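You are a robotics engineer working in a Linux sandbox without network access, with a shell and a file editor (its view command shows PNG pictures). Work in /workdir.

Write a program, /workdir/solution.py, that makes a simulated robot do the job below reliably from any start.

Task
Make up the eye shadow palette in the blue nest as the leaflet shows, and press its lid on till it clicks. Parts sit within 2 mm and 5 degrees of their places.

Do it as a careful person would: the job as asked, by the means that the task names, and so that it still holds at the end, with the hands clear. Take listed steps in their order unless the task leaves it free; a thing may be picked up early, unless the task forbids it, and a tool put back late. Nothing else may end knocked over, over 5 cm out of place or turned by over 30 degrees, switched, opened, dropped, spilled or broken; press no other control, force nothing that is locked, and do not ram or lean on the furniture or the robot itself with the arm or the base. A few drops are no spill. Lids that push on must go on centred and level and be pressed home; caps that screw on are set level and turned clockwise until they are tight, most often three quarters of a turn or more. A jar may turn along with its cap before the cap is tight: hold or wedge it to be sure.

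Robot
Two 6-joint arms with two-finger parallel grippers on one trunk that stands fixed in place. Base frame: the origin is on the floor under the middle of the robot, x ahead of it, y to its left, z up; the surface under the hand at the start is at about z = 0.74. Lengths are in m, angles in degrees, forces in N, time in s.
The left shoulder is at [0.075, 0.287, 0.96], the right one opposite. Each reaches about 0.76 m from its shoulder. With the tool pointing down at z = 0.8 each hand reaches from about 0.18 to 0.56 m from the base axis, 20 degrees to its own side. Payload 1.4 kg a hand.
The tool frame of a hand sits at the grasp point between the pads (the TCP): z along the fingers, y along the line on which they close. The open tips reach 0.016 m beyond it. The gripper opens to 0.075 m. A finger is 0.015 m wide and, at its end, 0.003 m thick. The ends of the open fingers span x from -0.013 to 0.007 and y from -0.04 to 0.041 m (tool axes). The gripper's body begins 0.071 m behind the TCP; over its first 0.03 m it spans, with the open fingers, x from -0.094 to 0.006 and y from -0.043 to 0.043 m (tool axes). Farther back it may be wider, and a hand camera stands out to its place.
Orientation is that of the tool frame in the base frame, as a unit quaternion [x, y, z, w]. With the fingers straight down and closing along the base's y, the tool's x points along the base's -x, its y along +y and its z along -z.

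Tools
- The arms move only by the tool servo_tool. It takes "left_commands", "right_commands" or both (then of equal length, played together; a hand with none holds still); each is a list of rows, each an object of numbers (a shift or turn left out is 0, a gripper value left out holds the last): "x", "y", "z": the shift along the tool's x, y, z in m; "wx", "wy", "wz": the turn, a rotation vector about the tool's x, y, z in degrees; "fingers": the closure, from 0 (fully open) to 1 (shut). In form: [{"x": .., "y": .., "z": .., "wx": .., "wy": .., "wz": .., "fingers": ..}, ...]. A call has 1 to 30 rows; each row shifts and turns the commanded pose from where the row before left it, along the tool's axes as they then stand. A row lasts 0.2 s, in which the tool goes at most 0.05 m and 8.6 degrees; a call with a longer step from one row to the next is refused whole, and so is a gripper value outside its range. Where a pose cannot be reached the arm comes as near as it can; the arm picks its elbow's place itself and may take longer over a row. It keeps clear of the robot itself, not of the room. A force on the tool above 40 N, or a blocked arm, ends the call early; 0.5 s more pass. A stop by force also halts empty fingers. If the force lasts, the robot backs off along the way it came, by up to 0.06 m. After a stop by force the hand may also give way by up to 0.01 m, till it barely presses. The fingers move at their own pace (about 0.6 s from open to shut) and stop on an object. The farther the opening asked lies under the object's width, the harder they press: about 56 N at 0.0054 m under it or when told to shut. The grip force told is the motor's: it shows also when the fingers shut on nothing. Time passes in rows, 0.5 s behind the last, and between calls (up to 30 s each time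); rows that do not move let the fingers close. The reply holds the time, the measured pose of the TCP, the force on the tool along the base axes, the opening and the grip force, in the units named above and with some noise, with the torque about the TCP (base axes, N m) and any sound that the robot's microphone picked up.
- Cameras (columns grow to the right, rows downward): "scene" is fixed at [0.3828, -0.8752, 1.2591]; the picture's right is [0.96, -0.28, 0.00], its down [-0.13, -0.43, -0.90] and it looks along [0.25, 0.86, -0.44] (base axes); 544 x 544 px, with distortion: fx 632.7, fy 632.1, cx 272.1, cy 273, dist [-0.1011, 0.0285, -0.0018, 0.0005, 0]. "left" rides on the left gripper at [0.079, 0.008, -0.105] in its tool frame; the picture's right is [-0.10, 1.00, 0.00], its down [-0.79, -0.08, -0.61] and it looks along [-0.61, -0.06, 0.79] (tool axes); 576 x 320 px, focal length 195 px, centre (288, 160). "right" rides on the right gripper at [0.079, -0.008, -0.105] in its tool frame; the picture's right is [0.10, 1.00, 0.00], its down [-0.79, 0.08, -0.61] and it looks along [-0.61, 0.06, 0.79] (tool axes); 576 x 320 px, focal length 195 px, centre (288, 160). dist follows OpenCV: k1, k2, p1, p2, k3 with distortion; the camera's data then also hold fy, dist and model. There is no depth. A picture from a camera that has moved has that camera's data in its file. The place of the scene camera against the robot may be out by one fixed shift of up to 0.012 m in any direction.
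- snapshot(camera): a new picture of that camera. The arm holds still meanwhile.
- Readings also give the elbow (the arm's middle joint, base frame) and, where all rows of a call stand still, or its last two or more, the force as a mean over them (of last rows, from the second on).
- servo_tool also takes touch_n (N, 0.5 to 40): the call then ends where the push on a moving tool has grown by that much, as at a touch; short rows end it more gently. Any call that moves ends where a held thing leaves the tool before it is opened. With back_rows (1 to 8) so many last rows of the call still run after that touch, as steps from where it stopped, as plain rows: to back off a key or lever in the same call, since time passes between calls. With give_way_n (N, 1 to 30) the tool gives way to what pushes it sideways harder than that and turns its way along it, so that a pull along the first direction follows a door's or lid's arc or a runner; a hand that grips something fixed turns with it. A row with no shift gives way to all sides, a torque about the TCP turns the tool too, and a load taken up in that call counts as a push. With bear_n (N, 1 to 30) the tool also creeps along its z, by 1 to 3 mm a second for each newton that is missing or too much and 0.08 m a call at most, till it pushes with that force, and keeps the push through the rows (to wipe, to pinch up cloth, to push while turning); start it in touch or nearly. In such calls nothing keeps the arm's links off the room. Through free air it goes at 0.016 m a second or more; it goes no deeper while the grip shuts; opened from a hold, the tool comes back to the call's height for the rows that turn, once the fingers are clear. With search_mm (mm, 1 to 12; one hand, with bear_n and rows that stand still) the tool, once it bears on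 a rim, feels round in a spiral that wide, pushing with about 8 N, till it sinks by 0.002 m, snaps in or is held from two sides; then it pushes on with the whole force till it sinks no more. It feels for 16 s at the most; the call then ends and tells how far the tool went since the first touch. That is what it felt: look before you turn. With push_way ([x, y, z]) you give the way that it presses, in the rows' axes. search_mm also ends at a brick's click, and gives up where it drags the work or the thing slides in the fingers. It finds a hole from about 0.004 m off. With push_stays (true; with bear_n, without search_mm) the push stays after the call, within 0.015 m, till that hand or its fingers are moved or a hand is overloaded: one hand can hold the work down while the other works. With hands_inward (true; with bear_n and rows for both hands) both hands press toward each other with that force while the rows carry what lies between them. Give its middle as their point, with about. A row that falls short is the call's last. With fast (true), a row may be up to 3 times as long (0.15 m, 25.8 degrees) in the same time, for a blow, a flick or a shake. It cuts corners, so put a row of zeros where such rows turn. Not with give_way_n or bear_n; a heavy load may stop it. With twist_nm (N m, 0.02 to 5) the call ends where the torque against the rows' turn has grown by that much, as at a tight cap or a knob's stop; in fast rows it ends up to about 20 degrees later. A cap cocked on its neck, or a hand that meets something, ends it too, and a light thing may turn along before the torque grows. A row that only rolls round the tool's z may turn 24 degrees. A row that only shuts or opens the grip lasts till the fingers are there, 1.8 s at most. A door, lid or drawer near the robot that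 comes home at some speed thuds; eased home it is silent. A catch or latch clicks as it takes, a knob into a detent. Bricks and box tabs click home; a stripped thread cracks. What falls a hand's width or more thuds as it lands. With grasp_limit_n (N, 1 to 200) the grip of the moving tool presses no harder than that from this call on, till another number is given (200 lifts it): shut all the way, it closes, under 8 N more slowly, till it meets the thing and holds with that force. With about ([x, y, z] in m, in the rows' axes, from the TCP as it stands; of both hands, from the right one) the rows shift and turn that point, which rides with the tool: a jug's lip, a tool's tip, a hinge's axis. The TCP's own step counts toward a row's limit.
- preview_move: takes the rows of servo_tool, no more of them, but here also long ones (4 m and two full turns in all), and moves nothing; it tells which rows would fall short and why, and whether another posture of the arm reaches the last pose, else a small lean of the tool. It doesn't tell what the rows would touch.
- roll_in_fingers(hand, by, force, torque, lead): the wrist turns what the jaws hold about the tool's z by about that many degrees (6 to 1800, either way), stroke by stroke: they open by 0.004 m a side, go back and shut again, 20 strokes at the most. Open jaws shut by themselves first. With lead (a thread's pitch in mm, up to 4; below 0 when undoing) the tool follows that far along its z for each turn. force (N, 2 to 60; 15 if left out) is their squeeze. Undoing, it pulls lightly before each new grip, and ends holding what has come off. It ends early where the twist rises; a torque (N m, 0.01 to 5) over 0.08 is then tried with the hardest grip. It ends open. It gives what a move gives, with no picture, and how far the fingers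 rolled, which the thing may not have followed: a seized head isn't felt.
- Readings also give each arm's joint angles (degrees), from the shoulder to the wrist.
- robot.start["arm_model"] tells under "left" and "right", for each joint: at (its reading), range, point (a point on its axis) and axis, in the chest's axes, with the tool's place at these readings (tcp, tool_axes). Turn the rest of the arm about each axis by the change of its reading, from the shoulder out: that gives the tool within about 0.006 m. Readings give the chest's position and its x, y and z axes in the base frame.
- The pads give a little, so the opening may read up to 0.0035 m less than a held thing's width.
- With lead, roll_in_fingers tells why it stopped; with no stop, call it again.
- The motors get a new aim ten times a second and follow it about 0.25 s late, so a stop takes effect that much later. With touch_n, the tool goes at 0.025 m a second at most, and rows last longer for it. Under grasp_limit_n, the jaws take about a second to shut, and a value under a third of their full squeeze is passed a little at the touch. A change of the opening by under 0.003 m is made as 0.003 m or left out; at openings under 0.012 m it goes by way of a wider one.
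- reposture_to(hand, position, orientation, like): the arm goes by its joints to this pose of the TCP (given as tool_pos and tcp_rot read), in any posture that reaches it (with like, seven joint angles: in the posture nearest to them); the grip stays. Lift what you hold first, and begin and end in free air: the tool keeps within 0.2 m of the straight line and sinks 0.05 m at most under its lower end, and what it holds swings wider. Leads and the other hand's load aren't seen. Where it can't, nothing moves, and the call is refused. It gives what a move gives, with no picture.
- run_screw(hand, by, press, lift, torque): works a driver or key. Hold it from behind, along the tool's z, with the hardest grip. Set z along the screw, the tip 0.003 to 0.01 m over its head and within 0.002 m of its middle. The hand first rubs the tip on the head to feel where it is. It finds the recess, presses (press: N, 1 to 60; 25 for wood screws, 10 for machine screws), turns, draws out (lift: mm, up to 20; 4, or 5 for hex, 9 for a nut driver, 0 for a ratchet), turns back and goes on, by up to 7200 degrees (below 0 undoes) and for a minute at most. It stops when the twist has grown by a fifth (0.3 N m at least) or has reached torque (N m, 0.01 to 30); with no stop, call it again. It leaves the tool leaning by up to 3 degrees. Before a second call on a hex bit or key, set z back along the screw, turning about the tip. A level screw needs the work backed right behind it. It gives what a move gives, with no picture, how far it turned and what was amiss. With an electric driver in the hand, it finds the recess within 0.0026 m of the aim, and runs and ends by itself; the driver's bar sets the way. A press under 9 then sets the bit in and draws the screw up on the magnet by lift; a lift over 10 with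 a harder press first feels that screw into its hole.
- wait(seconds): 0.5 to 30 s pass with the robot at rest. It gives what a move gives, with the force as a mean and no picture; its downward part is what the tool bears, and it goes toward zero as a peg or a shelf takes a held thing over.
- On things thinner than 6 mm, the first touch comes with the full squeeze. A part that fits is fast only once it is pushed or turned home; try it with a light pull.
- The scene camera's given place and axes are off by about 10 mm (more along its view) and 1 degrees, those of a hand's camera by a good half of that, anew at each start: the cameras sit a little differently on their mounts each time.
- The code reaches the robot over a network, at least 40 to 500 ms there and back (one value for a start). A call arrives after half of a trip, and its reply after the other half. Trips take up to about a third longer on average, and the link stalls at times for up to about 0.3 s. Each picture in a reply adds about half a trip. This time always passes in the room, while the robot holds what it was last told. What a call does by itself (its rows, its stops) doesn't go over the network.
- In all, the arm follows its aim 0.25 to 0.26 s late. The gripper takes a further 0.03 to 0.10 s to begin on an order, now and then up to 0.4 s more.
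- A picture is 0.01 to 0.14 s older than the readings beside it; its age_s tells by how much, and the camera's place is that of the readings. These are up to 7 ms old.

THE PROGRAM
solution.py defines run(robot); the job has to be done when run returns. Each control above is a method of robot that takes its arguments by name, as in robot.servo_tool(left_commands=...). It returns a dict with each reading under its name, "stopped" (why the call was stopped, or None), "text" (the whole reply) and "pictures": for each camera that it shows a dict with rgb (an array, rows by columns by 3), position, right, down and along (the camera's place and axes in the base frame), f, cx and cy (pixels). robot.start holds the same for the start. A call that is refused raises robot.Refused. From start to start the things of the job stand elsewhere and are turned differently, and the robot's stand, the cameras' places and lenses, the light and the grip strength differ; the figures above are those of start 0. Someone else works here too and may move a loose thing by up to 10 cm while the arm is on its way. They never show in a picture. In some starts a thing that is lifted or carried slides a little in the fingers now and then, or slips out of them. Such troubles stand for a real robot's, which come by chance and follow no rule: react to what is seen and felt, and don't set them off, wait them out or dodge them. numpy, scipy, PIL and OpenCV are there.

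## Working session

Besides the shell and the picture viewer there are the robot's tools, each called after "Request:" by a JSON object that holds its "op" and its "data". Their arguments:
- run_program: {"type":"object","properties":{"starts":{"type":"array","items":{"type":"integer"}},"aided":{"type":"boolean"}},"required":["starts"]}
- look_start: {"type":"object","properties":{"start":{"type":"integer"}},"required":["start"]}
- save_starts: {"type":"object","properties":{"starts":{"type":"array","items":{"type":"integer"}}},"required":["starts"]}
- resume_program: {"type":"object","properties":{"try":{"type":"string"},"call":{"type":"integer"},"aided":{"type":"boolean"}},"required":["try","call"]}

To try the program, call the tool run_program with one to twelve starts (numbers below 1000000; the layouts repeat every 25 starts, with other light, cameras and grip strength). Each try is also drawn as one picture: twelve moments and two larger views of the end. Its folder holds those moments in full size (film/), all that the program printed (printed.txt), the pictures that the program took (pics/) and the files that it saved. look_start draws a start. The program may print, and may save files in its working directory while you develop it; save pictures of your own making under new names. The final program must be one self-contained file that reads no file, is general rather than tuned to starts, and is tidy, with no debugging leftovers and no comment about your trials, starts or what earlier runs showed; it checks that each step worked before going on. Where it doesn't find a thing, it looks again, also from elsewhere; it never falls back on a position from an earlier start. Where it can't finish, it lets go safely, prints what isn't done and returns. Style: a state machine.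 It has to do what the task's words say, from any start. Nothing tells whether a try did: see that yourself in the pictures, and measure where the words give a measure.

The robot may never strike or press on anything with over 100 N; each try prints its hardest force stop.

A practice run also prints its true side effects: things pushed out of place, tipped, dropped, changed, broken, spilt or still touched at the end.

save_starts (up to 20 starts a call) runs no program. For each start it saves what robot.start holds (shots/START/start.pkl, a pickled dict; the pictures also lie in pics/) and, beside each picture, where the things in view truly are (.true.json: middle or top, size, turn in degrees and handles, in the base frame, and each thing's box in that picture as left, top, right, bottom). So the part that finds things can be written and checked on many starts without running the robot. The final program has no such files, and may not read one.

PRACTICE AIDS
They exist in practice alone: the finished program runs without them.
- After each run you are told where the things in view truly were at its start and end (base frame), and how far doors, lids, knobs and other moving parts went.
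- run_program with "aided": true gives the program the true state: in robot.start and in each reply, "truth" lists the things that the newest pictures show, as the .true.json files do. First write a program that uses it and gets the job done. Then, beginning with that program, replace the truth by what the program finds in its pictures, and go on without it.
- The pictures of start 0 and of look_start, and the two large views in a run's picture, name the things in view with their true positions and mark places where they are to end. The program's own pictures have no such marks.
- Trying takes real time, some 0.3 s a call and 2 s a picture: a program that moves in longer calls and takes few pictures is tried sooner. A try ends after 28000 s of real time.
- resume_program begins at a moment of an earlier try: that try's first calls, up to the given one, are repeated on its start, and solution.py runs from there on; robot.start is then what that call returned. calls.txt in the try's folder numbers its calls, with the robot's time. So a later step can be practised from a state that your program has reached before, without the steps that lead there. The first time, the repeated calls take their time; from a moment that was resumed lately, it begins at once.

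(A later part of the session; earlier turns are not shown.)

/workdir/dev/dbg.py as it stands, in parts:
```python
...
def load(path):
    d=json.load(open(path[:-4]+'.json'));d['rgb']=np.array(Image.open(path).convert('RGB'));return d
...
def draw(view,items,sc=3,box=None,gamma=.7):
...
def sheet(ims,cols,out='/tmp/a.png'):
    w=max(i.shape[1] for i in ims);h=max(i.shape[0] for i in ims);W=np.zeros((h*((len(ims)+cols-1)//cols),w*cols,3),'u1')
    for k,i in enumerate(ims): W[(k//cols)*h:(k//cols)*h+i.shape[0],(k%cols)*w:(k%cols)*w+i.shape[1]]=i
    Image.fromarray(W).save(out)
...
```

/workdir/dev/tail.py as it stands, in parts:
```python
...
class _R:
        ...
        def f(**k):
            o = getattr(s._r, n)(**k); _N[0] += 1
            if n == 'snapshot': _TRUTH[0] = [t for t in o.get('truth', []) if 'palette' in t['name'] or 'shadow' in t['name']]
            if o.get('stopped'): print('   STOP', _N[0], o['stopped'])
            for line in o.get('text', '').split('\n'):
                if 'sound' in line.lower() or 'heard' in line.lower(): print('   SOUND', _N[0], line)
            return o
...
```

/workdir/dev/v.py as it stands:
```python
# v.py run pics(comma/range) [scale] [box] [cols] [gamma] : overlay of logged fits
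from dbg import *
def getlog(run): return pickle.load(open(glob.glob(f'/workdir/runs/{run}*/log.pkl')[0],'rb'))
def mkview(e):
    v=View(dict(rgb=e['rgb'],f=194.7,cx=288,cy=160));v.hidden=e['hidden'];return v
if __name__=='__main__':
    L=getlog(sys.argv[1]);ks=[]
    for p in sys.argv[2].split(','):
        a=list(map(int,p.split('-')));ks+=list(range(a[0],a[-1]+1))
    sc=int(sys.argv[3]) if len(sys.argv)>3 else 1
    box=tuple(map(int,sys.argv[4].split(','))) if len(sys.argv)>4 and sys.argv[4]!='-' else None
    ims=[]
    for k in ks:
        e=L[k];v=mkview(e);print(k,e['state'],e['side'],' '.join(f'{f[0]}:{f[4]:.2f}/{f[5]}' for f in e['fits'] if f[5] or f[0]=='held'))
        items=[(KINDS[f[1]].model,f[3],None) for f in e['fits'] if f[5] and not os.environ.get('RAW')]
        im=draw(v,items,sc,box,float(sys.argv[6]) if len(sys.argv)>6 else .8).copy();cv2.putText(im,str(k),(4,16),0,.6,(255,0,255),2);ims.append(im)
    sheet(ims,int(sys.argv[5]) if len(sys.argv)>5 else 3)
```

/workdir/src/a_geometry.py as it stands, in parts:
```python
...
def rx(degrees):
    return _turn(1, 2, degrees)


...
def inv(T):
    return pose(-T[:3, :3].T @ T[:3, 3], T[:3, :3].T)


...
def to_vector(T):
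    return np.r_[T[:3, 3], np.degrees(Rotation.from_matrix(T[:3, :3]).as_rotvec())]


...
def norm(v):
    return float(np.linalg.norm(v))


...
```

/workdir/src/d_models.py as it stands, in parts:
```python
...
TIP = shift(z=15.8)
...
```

Request:
{"op": "run_program", "data": {"starts": [3,7], "aided": true}}

```text
start 3: the program ran to its end; ended at 631 s after 192 calls; force stops 0; side effects: none; picture: runs/014_start3/film.png
truly, at the start (base frame, m): palette nest middle [0.439, -0.026, 0.748], turned 49.0 degrees; palette case middle [0.413, 0.27, 0.757], turned -70.0 degrees; palette insert middle [0.496, 0.3, 0.757], turned -70.0 degrees; eye shadow pan middle [0.619, -0.268, 0.756], turned -93.0 degrees; eye shadow pan middle [0.616, -0.336, 0.756], turned -93.0 degrees; eye shadow pan middle [0.613, -0.403, 0.756], turned -93.0 degrees; eye shadow pan middle [0.54, -0.264, 0.756], turned -93.0 degrees; eye shadow pan middle [0.536, -0.332, 0.756], turned -93.0 degrees; eye shadow pan middle [0.533, -0.4, 0.756], turned -93.0 degrees; shadow applicator middle [0.451, -0.328, 0.756], turned -93.0 degrees; palette lid middle [0.579, 0.331, 0.757], turned -70.0 degrees; yellow t-shirt middle [0.31, -0.686, 0.775], its own corners (two of the hem, then the upper outer ends) [[0.305, -0.767, 0.742], [0.287, -0.691, 0.741], [0.408, -0.67, 0.741], [0.237, -0.747, 0.743]], the middle of its top edge [0.362, -0.594, 0.742], 17% lying open; first palette tray middle [0.496, 0.3, 0.75], turned -70.0 degrees; second palette tray middle [0.531, -0.332, 0.746], turned -93.0 degrees
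truly, at the end (base frame, m): palette nest middle [0.439, -0.026, 0.748], turned 49.0 degrees; palette case middle [0.413, 0.27, 0.757], turned -70.0 degrees; palette insert middle [0.496, 0.3, 0.757], turned -70.0 degrees; eye shadow pan middle [0.619, -0.268, 0.756], turned -93.0 degrees; eye shadow pan middle [0.616, -0.336, 0.756], turned -93.0 degrees; eye shadow pan middle [0.613, -0.403, 0.756], turned -93.0 degrees; eye shadow pan middle [0.54, -0.264, 0.756], turned -93.0 degrees; eye shadow pan middle [0.536, -0.332, 0.756], turned -93.0 degrees; eye shadow pan middle [0.533, -0.4, 0.756], turned -93.0 degrees; shadow applicator middle [0.451, -0.328, 0.756], turned -93.0 degrees; palette lid middle [0.579, 0.331, 0.757], turned -70.0 degrees; second palette tray middle [0.531, -0.332, 0.746], turned -93.0 degrees; first palette tray middle [0.496, 0.3, 0.75], turned -70.0 degrees
A [0.84, 0.89, 1.12, 0.09, 0.2, 0.44, 0.28, 0.05, 0.13]
B [0.73, 0.48, 1.36, 0.05, 0.16, 0.33, 0.25, 0.16, 0.17]
C [0.66, 0.61, 0.68, 0.09, 0.27, 0.52, 0.43, 0.21, 0.15]
D [1.01, 0.73, 1.39, 0.06, 0.22, 0.52, 0.36, 0.16, 0.11]
A [1.15, 0.84, 1.85, 0.09, 0.25, 0.64, 0.49, 0.16, 0.13]
B [0.68, 0.49, 0.96, 0.05, 0.21, 0.42, 0.31, 0.14, 0.2]
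C [0.58, 0.74, 0.53, 0.07, 0.17, 0.37, 0.34, 0.18, 0.13]
D [0.48, 0.6, 0.84, 0.08, 0.29, 0.5, 0.38, 0.16, 0.16]
A [0.78, 0.58, 0.94, 0.07, 0.09, 0.17, 0.21, 0.08, 0.1]
B [0.95, 0.42, 0.88, 0.11, 0.12, 0.19, 0.23, 0.13, 0.18]
C [0.58, 0.53, 1.01, 0.08, 0.19, 0.23, 0.21, 0.16, 0.13]
D [0.76, 0.65, 0.64, 0.11, 0.14, 0.22, 0.23, 0.13, 0.08]

start 7: the program ran to its end; ended at 626 s after 192 calls; force stops 0; side effects: none; picture: runs/014_start7/film.png
truly, at the start (base frame, m): palette nest middle [0.477, -0.033, 0.748], turned -149.0 degrees; palette case middle [0.438, 0.382, 0.757], turned -103.0 degrees; palette insert middle [0.524, 0.362, 0.757], turned -103.0 degrees; eye shadow pan middle [0.638, -0.249, 0.756], turned -90.0 degrees; eye shadow pan middle [0.638, -0.317, 0.756], turned -90.0 degrees; eye shadow pan middle [0.638, -0.385, 0.756], turned -90.0 degrees; eye shadow pan middle [0.558, -0.249, 0.756], turned -90.0 degrees; eye shadow pan middle [0.558, -0.317, 0.756], turned -90.0 degrees; eye shadow pan middle [0.558, -0.385, 0.756], turned -90.0 degrees; shadow applicator middle [0.473, -0.317, 0.756], turned -90.0 degrees; palette lid middle [0.61, 0.343, 0.757], turned -103.0 degrees; yellow t-shirt middle [0.31, -0.686, 0.775], its own corners (two of the hem, then the upper outer ends) [[0.305, -0.767, 0.742], [0.287, -0.691, 0.741], [0.408, -0.67, 0.741], [0.237, -0.747, 0.743]], the middle of its top edge [0.362, -0.594, 0.742], 17% lying open; gift box middle [0.19, 0.74, 0.885], turned 0.0 degrees; first palette tray middle [0.524, 0.362, 0.75], turned -103.0 degrees; gift box lid middle [0.19, 0.817, 0.977], turned to 110.0 degrees (shut 0.0, open 115.0); small parcel middle [0.4, 0.8, 0.9], turned 0.0 degrees
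truly, at the end (base frame, m): palette nest middle [0.477, -0.033, 0.748], turned -149.0 degrees; palette case middle [0.438, 0.382, 0.757], turned -103.0 degrees; palette insert middle [0.524, 0.362, 0.757], turned -103.0 degrees; eye shadow pan middle [0.638, -0.249, 0.756], turned -90.0 degrees; eye shadow pan middle [0.638, -0.317, 0.756], turned -90.0 degrees; eye shadow pan middle [0.638, -0.385, 0.756], turned -90.0 degrees; eye shadow pan middle [0.558, -0.249, 0.756], turned -90.0 degrees; eye shadow pan middle [0.558, -0.317, 0.756], turned -90.0 degrees; eye shadow pan middle [0.558, -0.385, 0.756], turned -90.0 degrees; shadow applicator middle [0.473, -0.317, 0.756], turned -90.0 degrees; palette lid middle [0.61, 0.343, 0.757], turned -103.0 degrees; second palette tray middle [0.553, -0.317, 0.746], turned -90.0 degrees; gift box middle [0.19, 0.74, 0.885], turned 0.0 degrees; first palette tray middle [0.524, 0.362, 0.75], turned -103.0 degrees; gift box lid middle [0.19, 0.817, 0.977], turned to 110.0 degrees (shut 0.0, open 115.0); small parcel middle [0.4, 0.8, 0.9], turned 0.0 degrees
truly, parts that move: gift box lid turns from 0 (shut) to 115 (open) degrees: 110 at the start, 110 to 110 on the way, 110 at the end
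A [1.01, 0.49, 1.94, 0.08, 0.12, 0.46, 0.38, 0.1, 0.14]
B [1.05, 0.84, 1.81, 0.05, 0.14, 0.6, 0.44, 0.06, 0.12]
C [0.93, 0.59, 1.2, 0.06, 0.18, 0.39, 0.34, 0.16, 0.14]
D [1.22, 0.56, 0.9, 0.09, 0.31, 0.69, 0.45, 0.13, 0.17]
A [1.22, 0.93, 2.09, 0.09, 0.17, 0.62, 0.43, 0.14, 0.05]
B [0.81, 0.55, 1.07, 0.06, 0.14, 0.27, 0.23, 0.21, 0.1]
C [0.85, 0.52, 1.49, 0.09, 0.23, 0.52, 0.45, 0.12, 0.21]
D [0.8, 0.57, 0.83, 0.09, 0.25, 0.52, 0.42, 0.25, 0.12]
A [1.02, 0.85, 0.95, 0.1, 0.16, 0.35, 0.28, 0.11, 0.15]
B [0.7, 0.63, 0.97, 0.06, 0.19, 0.3, 0.29, 0.19, 0.2]
C [0.91, 0.6, 0.84, 0.08, 0.19, 0.38, 0.31, 0.11, 0.12]
D [0.82, 0.73, 0.72, 0.12, 0.22, 0.33, 0.34, 0.12, 0.26]
```

```bash
cd /workdir/dev && python v.py 013 2-7,20,21,34
```

```text
2 search case left 
3 search case left insert:0.93/164
4 search case left 
5 search case left insert:0.94/178
6 search case left 
7 search case left 
20 insert case left held:0.69/215 nest:1.00/252
21 release case left nest:1.00/279 case:0.72/318
34 insert insert left held:0.98/299 nest:0.98/240 case:0.93/106
```

View /tmp/a.png

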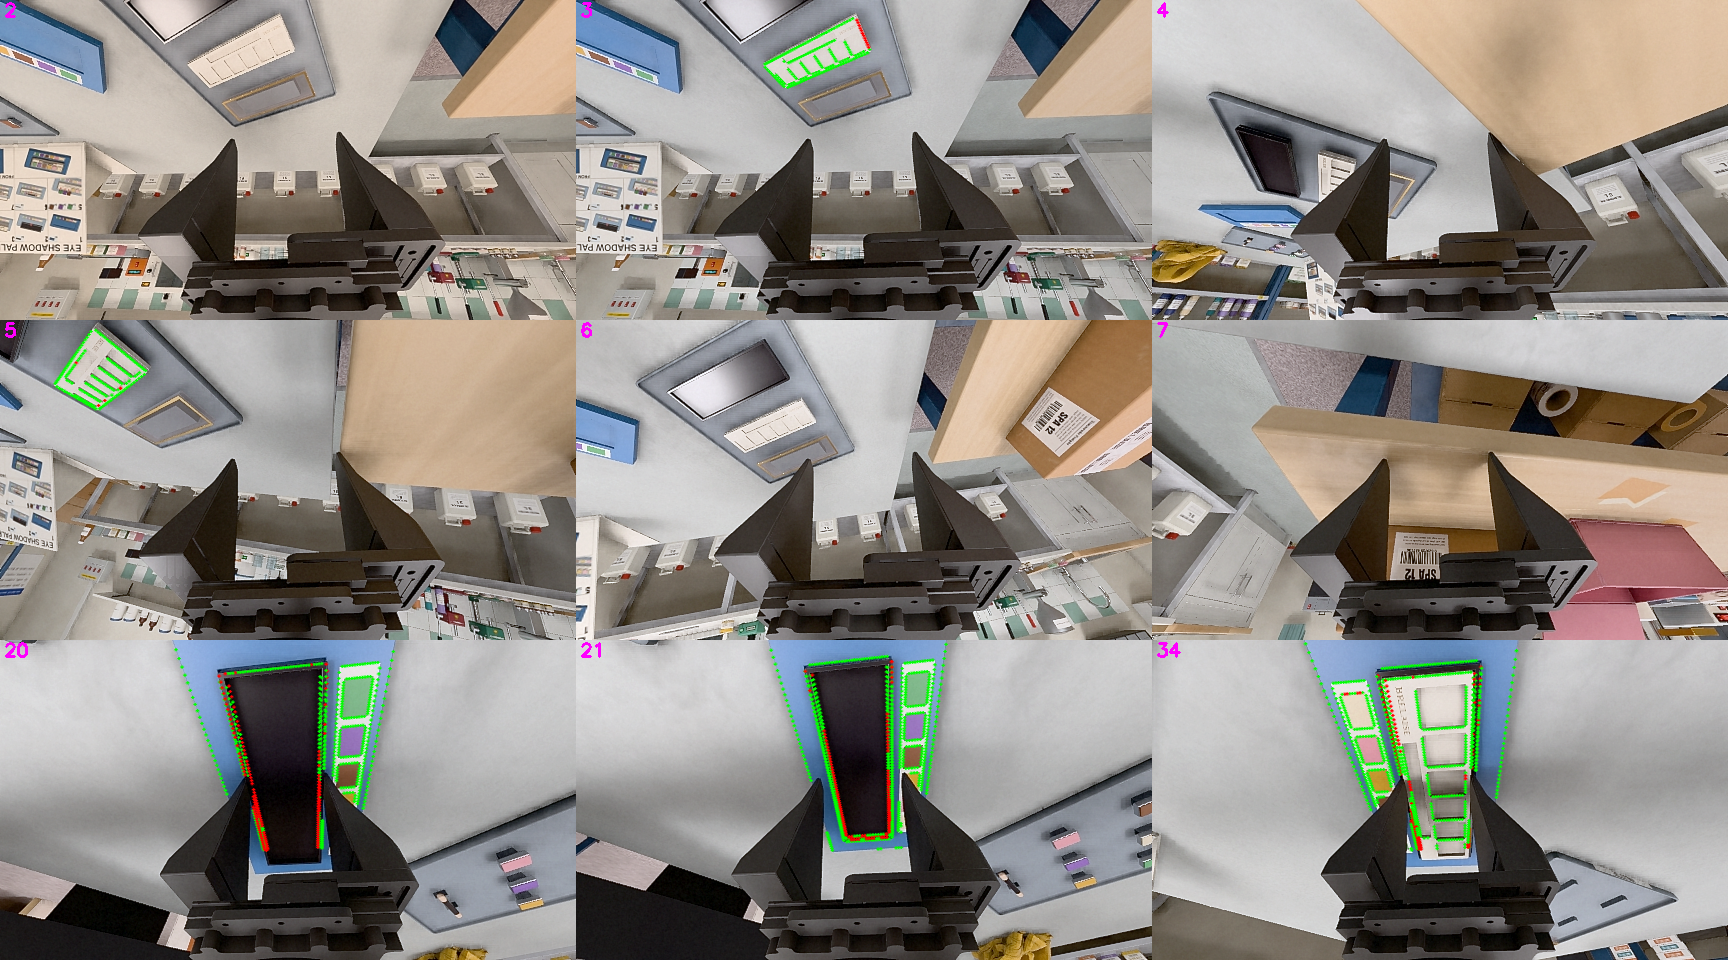

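```bash
cd /workdir/dev && cat > t4.py <<'E'
from v import *
L=getlog('013');ims=[]
for k in (15,20,63,13):
    e=L[k];v=mkview(e);im=draw(v,[],2,None,.5)
    m=cv2.resize(e['hidden'],None,fx=2,fy=2,interpolation=0);c,_=cv2.findContours(m,1,1);cv2.drawContours(im,c,-1,(0,255,0),1)
    ims.append(im[220:600,280:880])
for k in (14,15,17,19,20,21):
    e=L[k];v=mkview(e);f=[f for f in e['fits'] if f[1]=='case'][-1]
    print(k,to_vector(e['mount']@f[3]@rx(180))[:3],f[4])
    ims.append(draw(v,[(case_model,f[3],None)],4,(200,0,150,70),.5))
sheet(ims,3)
E
python t4.py; cat ../shots/3/pics/000_scene.true.json | python -c "
import json,sys
for t in json.load(sys.stdin)['things']: print(t['name'],t.get('centre'),t.get('size'),t.get('foot_top_z'))"
```

```text
14 [-14.89   0.86   9.74] 0.8482646218297227
15 [-13.92   0.39   9.06] 0.8294101380194171
17 [-14.13   0.13   9.61] 0.6626634398824818
19 [-15.05   0.18   9.6 ] 0.6648229549608328
20 [-15.06   0.18   9.62] 0.6926490872888379
21 [-12.44  -2.02  41.18] 0.7202176300665326
palette nest [0.439, -0.026, 0.748] [0.22, 0.11, 0.016] [0.74, 0.756]
palette case [0.413, 0.27, 0.757] [0.17, 0.056, 0.01] [0.752, 0.762]
palette insert [0.496, 0.3, 0.757] [0.163, 0.049, 0.01] [0.752, 0.762]
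eye shadow pan [0.619, -0.268, 0.756] [0.021, 0.026, 0.007] [0.753, 0.76]
eye shadow pan [0.616, -0.336, 0.756] [0.021, 0.026, 0.007] [0.753, 0.76]
eye shadow pan [0.613, -0.403, 0.756] [0.021, 0.026, 0.007] [0.753, 0.76]
eye shadow pan [0.54, -0.264, 0.756] [0.021, 0.026, 0.007] [0.753, 0.76]
eye shadow pan [0.536, -0.332, 0.756] [0.021, 0.026, 0.007] [0.753, 0.76]
eye shadow pan [0.533, -0.4, 0.756] [0.021, 0.026, 0.007] [0.753, 0.76]
shadow applicator [0.451, -0.328, 0.756] [0.089, 0.008, 0.007] [0.753, 0.76]
palette lid [0.579, 0.331, 0.757] [0.17, 0.056, 0.011] [0.752, 0.762]
yellow t-shirt [0.31, -0.686, 0.775] None None
first palette tray [0.496, 0.3, 0.75] [0.24, 0.28, 0.02] [0.74, 0.76]
second palette tray [0.531, -0.332, 0.746] [0.24, 0.28, 0.013] [0.74, 0.753]
```

View /tmp/a.png

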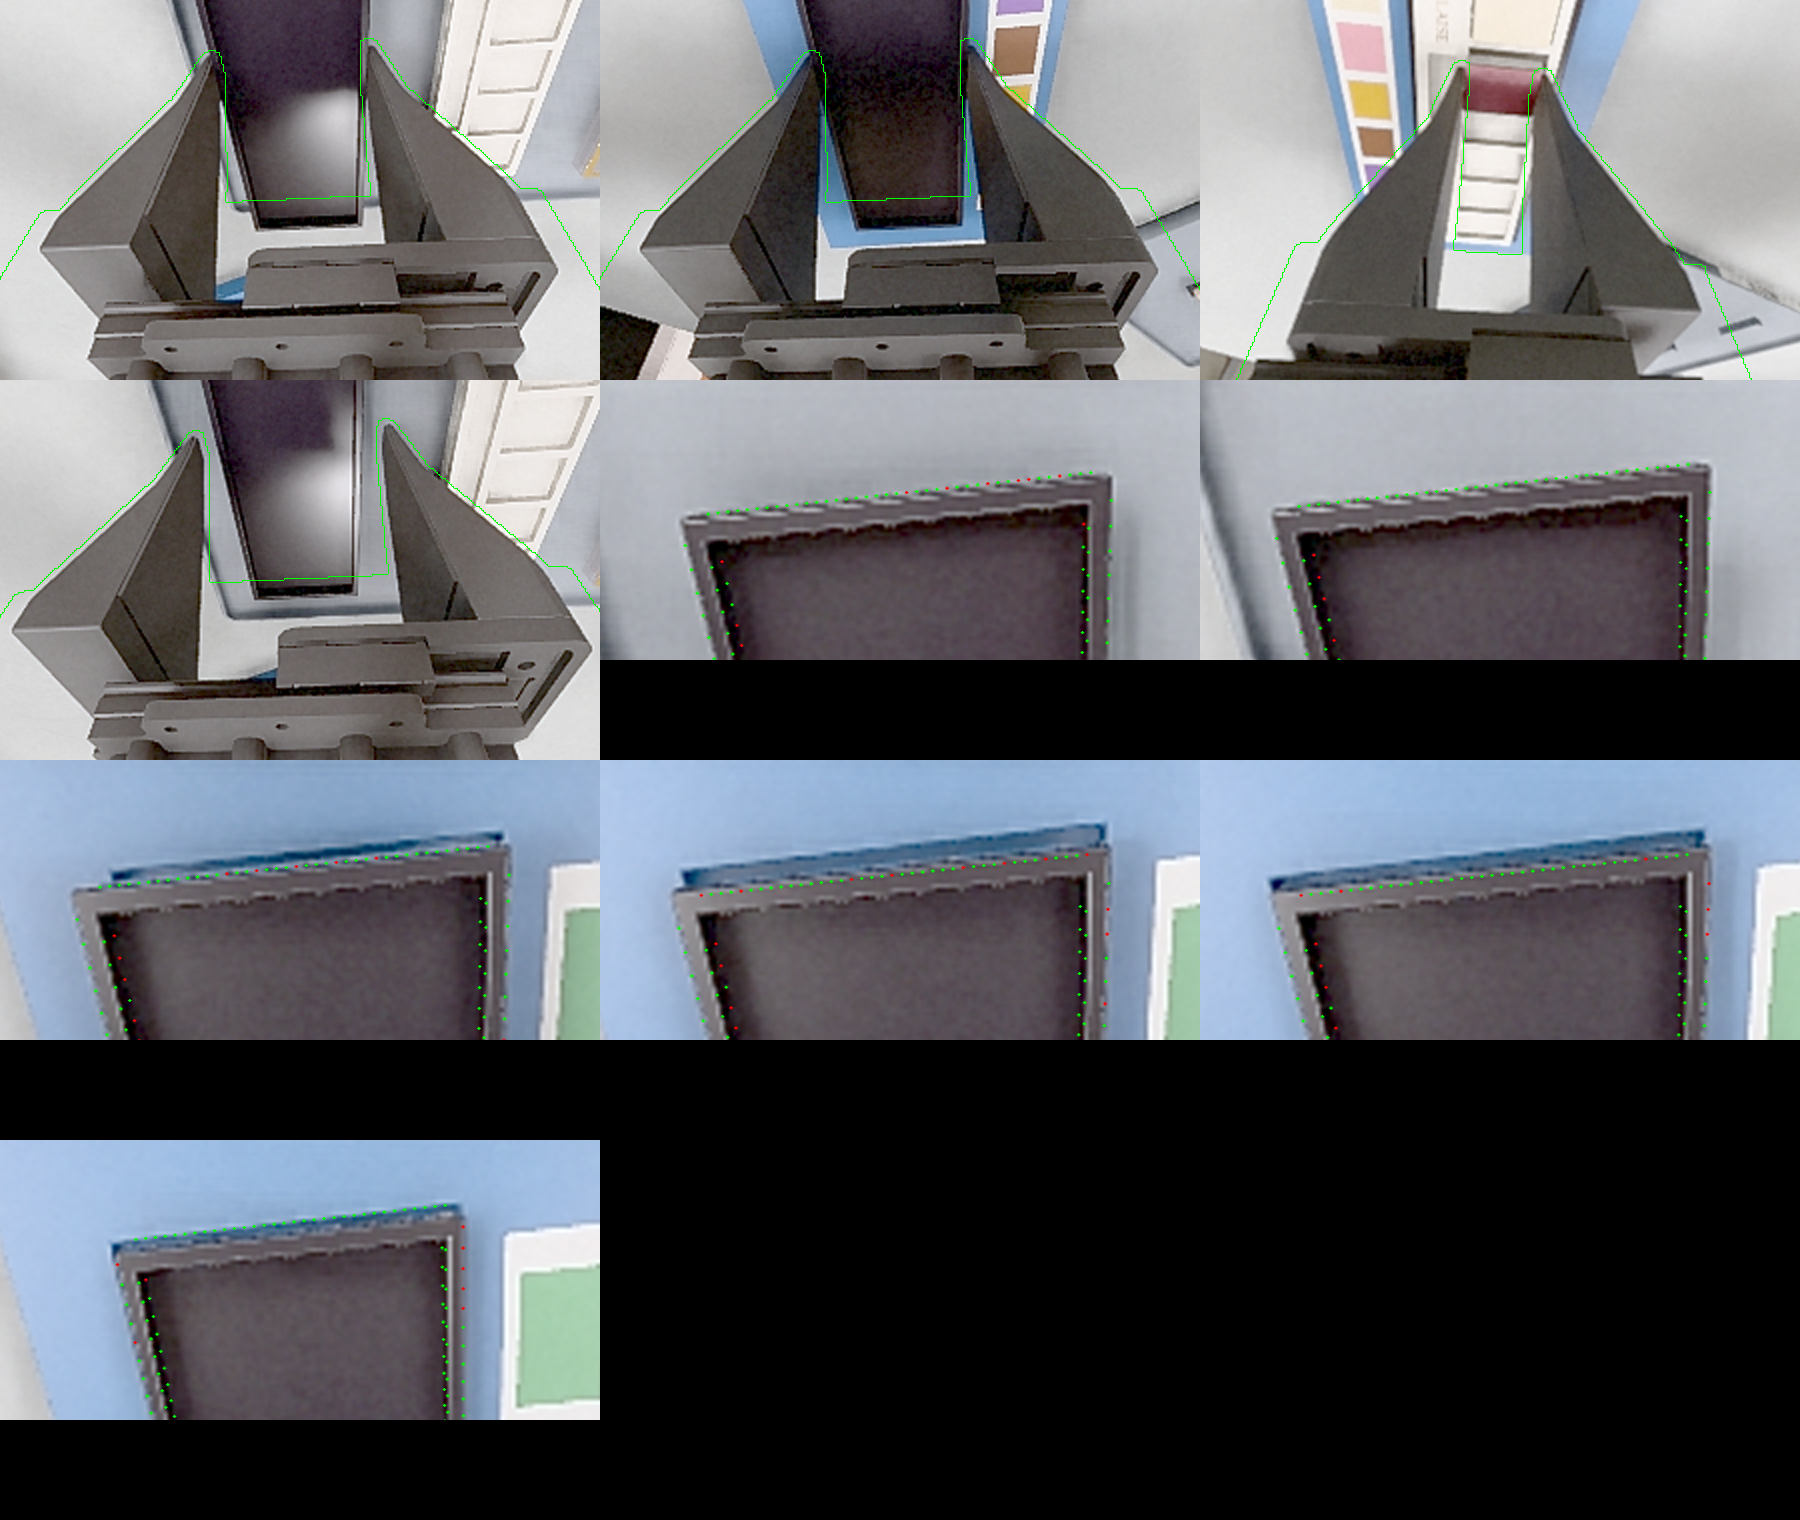

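```bash
cd /workdir/dev && cat > t5.py <<'E'
from v import *
L=getlog('013')
def tri(obs):
    A=np.zeros((3,3));b=np.zeros(3)
    for k,u,v in obs:
        C=L[k]['cam'];d=C[:3,:3]@np.array([(u-288)/194.7,(v-160)/194.7,1]);d/=norm(d);M=np.eye(3)-np.outer(d,d);A+=M;b+=M@C[:3,3]
    return np.linalg.solve(A,b)
print(tri([(2,450,116),(6,370,132),(7,116,92)]),tri([(2,443,104),(6,357,116),(7,101,106)]))
for k in range(12): print(k,(L[k]['cam']@inv(L[k]['mount'])@TIP)[:3,3],L[k]['cam'][:3,3])
for s in range(30):
    T=json.load(open(f'/workdir/shots/{s}/pics/000_scene.true.json'))['things']
    for f in('left','right'): T+=json.load(open(f'/workdir/shots/{s}/pics/000_{f}.true.json'))['things']
    o={t['name']:t['centre'] for t in T}
    print(s,[(k[:8],v) for k,v in o.items() if k in('gift box','small parcel','yellow t-shirt','first palette tray','palette lid')])
E
python t5.py
```

```text
[461.69 546.53 913.28] [415.89 505.92 944.55]
0 [317.89  -2.33 958.62] [ 196.8  -10.4 1037.1]
1 [317.89  -2.33 958.62] [ 200.45  -12.09 1029.04]
2 [444.76 383.07 961.12] [ 323.2  391.8 1038.8]
3 [444.75 383.08 961.11] [ 322.98  393.84 1043.11]
4 [485.6  561.02 821.74] [416.38 640.05 924.85]
5 [490.8  570.29 858.57] [367.6  607.78 929.88]
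6 [360.57 432.4  984.39] [ 255.74  416.75 1086.54]
7 [412.08 613.33 852.21] [427.55 508.48 954.37]
8 [419.07 606.71 851.4 ] [467.45 520.06 960.11]
9 [478.63 201.85 934.26] [ 351.94  205.52 1009.11]
10 [372.58 196.36 968.37] [ 267.9   199.87 1071.79]
11 [391.9  278.97 794.94] [374.11 355.96 919.13]
0 [('palette ', [0.586, 0.383, 0.757]), ('yellow t', [0.31, -0.586, 0.775])]
1 [('palette ', [0.636, 0.36, 0.757]), ('gift box', [0.19, 0.74, 0.885]), ('yellow t', [0.31, -0.686, 0.775]), ('small pa', [0.4, 0.8, 0.9]), ('first pa', [0.552, 0.385, 0.75])]
2 [('palette ', [0.627, 0.353, 0.757]), ('yellow t', [0.31, -0.686, 0.775]), ('first pa', [0.544, 0.382, 0.75])]
3 [('palette ', [0.579, 0.331, 0.757]), ('yellow t', [0.31, -0.686, 0.775]), ('first pa', [0.496, 0.3, 0.75])]
4 [('palette ', [0.625, 0.307, 0.757]), ('yellow t', [0.31, -0.736, 0.775]), ('first pa', [0.54, 0.284, 0.75])]
5 [('palette ', [0.606, 0.286, 0.757]), ('yellow t', [0.31, -0.686, 0.775]), ('first pa', [0.518, 0.291, 0.75])]
6 [('palette ', [0.653, 0.337, 0.757]), ('yellow t', [0.31, -0.686, 0.775]), ('gift box', [0.19, 0.74, 0.885]), ('first pa', [0.569, 0.362, 0.75]), ('small pa', [0.4, 0.8, 0.9])]
7 [('palette ', [0.61, 0.343, 0.757]), ('yellow t', [0.31, -0.686, 0.775]), ('gift box', [0.19, 0.74, 0.885]), ('first pa', [0.524, 0.362, 0.75]), ('small pa', [0.4, 0.8, 0.9])]
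8 [('palette ', [0.641, 0.377, 0.757]), ('yellow t', [0.31, -0.686, 0.775]), ('gift box', [0.19, 0.74, 0.885]), ('small pa', [0.4, 0.8, 0.9]), ('first pa', [0.553, 0.367, 0.75])]
9 [('palette ', [0.577, 0.244, 0.757]), ('yellow t', [0.31, -0.736, 0.775]), ('gift box', [0.19, 0.69, 0.885]), ('small pa', [0.4, 0.75, 0.9]), ('first pa', [0.492, 0.22, 0.75])]
10 [('palette ', [0.577, 0.312, 0.757]), ('yellow t', [0.31, -0.686, 0.775]), ('first pa', [0.494, 0.28, 0.75])]
11 [('palette ', [0.618, 0.441, 0.757]), ('yellow t', [0.31, -0.586, 0.775]), ('first pa', [0.53, 0.448, 0.75])]
12 [('palette ', [0.643, 0.198, 0.757]), ('yellow t', [0.31, -0.736, 0.775]), ('gift box', [0.19, 0.69, 0.885]), ('small pa', [0.4, 0.75, 0.9]), ('first pa', [0.562, 0.231, 0.75])]
13 [('palette ', [0.598, 0.341, 0.757]), ('yellow t', [0.31, -0.686, 0.775]), ('first pa', [0.511, 0.352, 0.75])]
14 [('palette ', [0.638, 0.386, 0.757]), ('yellow t', [0.31, -0.686, 0.775]), ('gift box', [0.19, 0.74, 0.885]), ('small pa', [0.4, 0.8, 0.9])]
15 [('palette ', [0.614, 0.329, 0.757]), ('yellow t', [0.31, -0.686, 0.775]), ('first pa', [0.529, 0.351, 0.75])]
16 [('palette ', [0.644, 0.306, 0.757]), ('yellow t', [0.31, -0.686, 0.775]), ('first pa', [0.562, 0.338, 0.75])]
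17 [('palette ', [0.582, 0.405, 0.757]), ('yellow t', [0.31, -0.586, 0.775]), ('first pa', [0.497, 0.38, 0.75])]
18 [('palette ', [0.615, 0.31, 0.757]), ('yellow t', [0.31, -0.686, 0.775]), ('first pa', [0.535, 0.344, 0.75])]
19 [('palette ', [0.628, 0.388, 0.757]), ('yellow t', [0.31, -0.636, 0.775]), ('gift box', [0.19, 0.79, 0.885]), ('first pa', [0.548, 0.425, 0.75]), ('small pa', [0.4, 0.85, 0.9])]
20 [('palette ', [0.629, 0.274, 0.757]), ('yellow t', [0.31, -0.786, 0.775]), ('first pa', [0.543, 0.253, 0.75])]
21 [('palette ', [0.594, 0.352, 0.757]), ('yellow t', [0.31, -0.686, 0.775]), ('first pa', [0.506, 0.346, 0.75])]
22 [('palette ', [0.607, 0.202, 0.757]), ('gift box', [0.19, 0.69, 0.885]), ('yellow t', [0.31, -0.736, 0.775]), ('small pa', [0.4, 0.75, 0.9]), ('first pa', [0.519, 0.204, 0.75])]
23 [('palette ', [0.637, 0.344, 0.757]), ('yellow t', [0.31, -0.686, 0.775]), ('first pa', [0.554, 0.315, 0.75])]
24 [('palette ', [0.645, 0.327, 0.757]), ('yellow t', [0.31, -0.686, 0.775]), ('first pa', [0.563, 0.358, 0.75])]
25 [('palette ', [0.586, 0.383, 0.757]), ('yellow t', [0.31, -0.586, 0.775]), ('first pa', [0.498, 0.379, 0.75])]
26 [('palette ', [0.636, 0.36, 0.757]), ('yellow t', [0.31, -0.686, 0.775]), ('gift box', [0.19, 0.74, 0.885]), ('small pa', [0.4, 0.8, 0.9])]
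27 [('palette ', [0.627, 0.353, 0.757]), ('yellow t', [0.31, -0.686, 0.775]), ('first pa', [0.544, 0.382, 0.75])]
28 [('palette ', [0.579, 0.331, 0.757]), ('yellow t', [0.31, -0.686, 0.775]), ('first pa', [0.496, 0.3, 0.75])]
29 [('palette ', [0.625, 0.307, 0.757]), ('yellow t', [0.31, -0.736, 0.775]), ('first pa', [0.54, 0.284, 0.75])]
```

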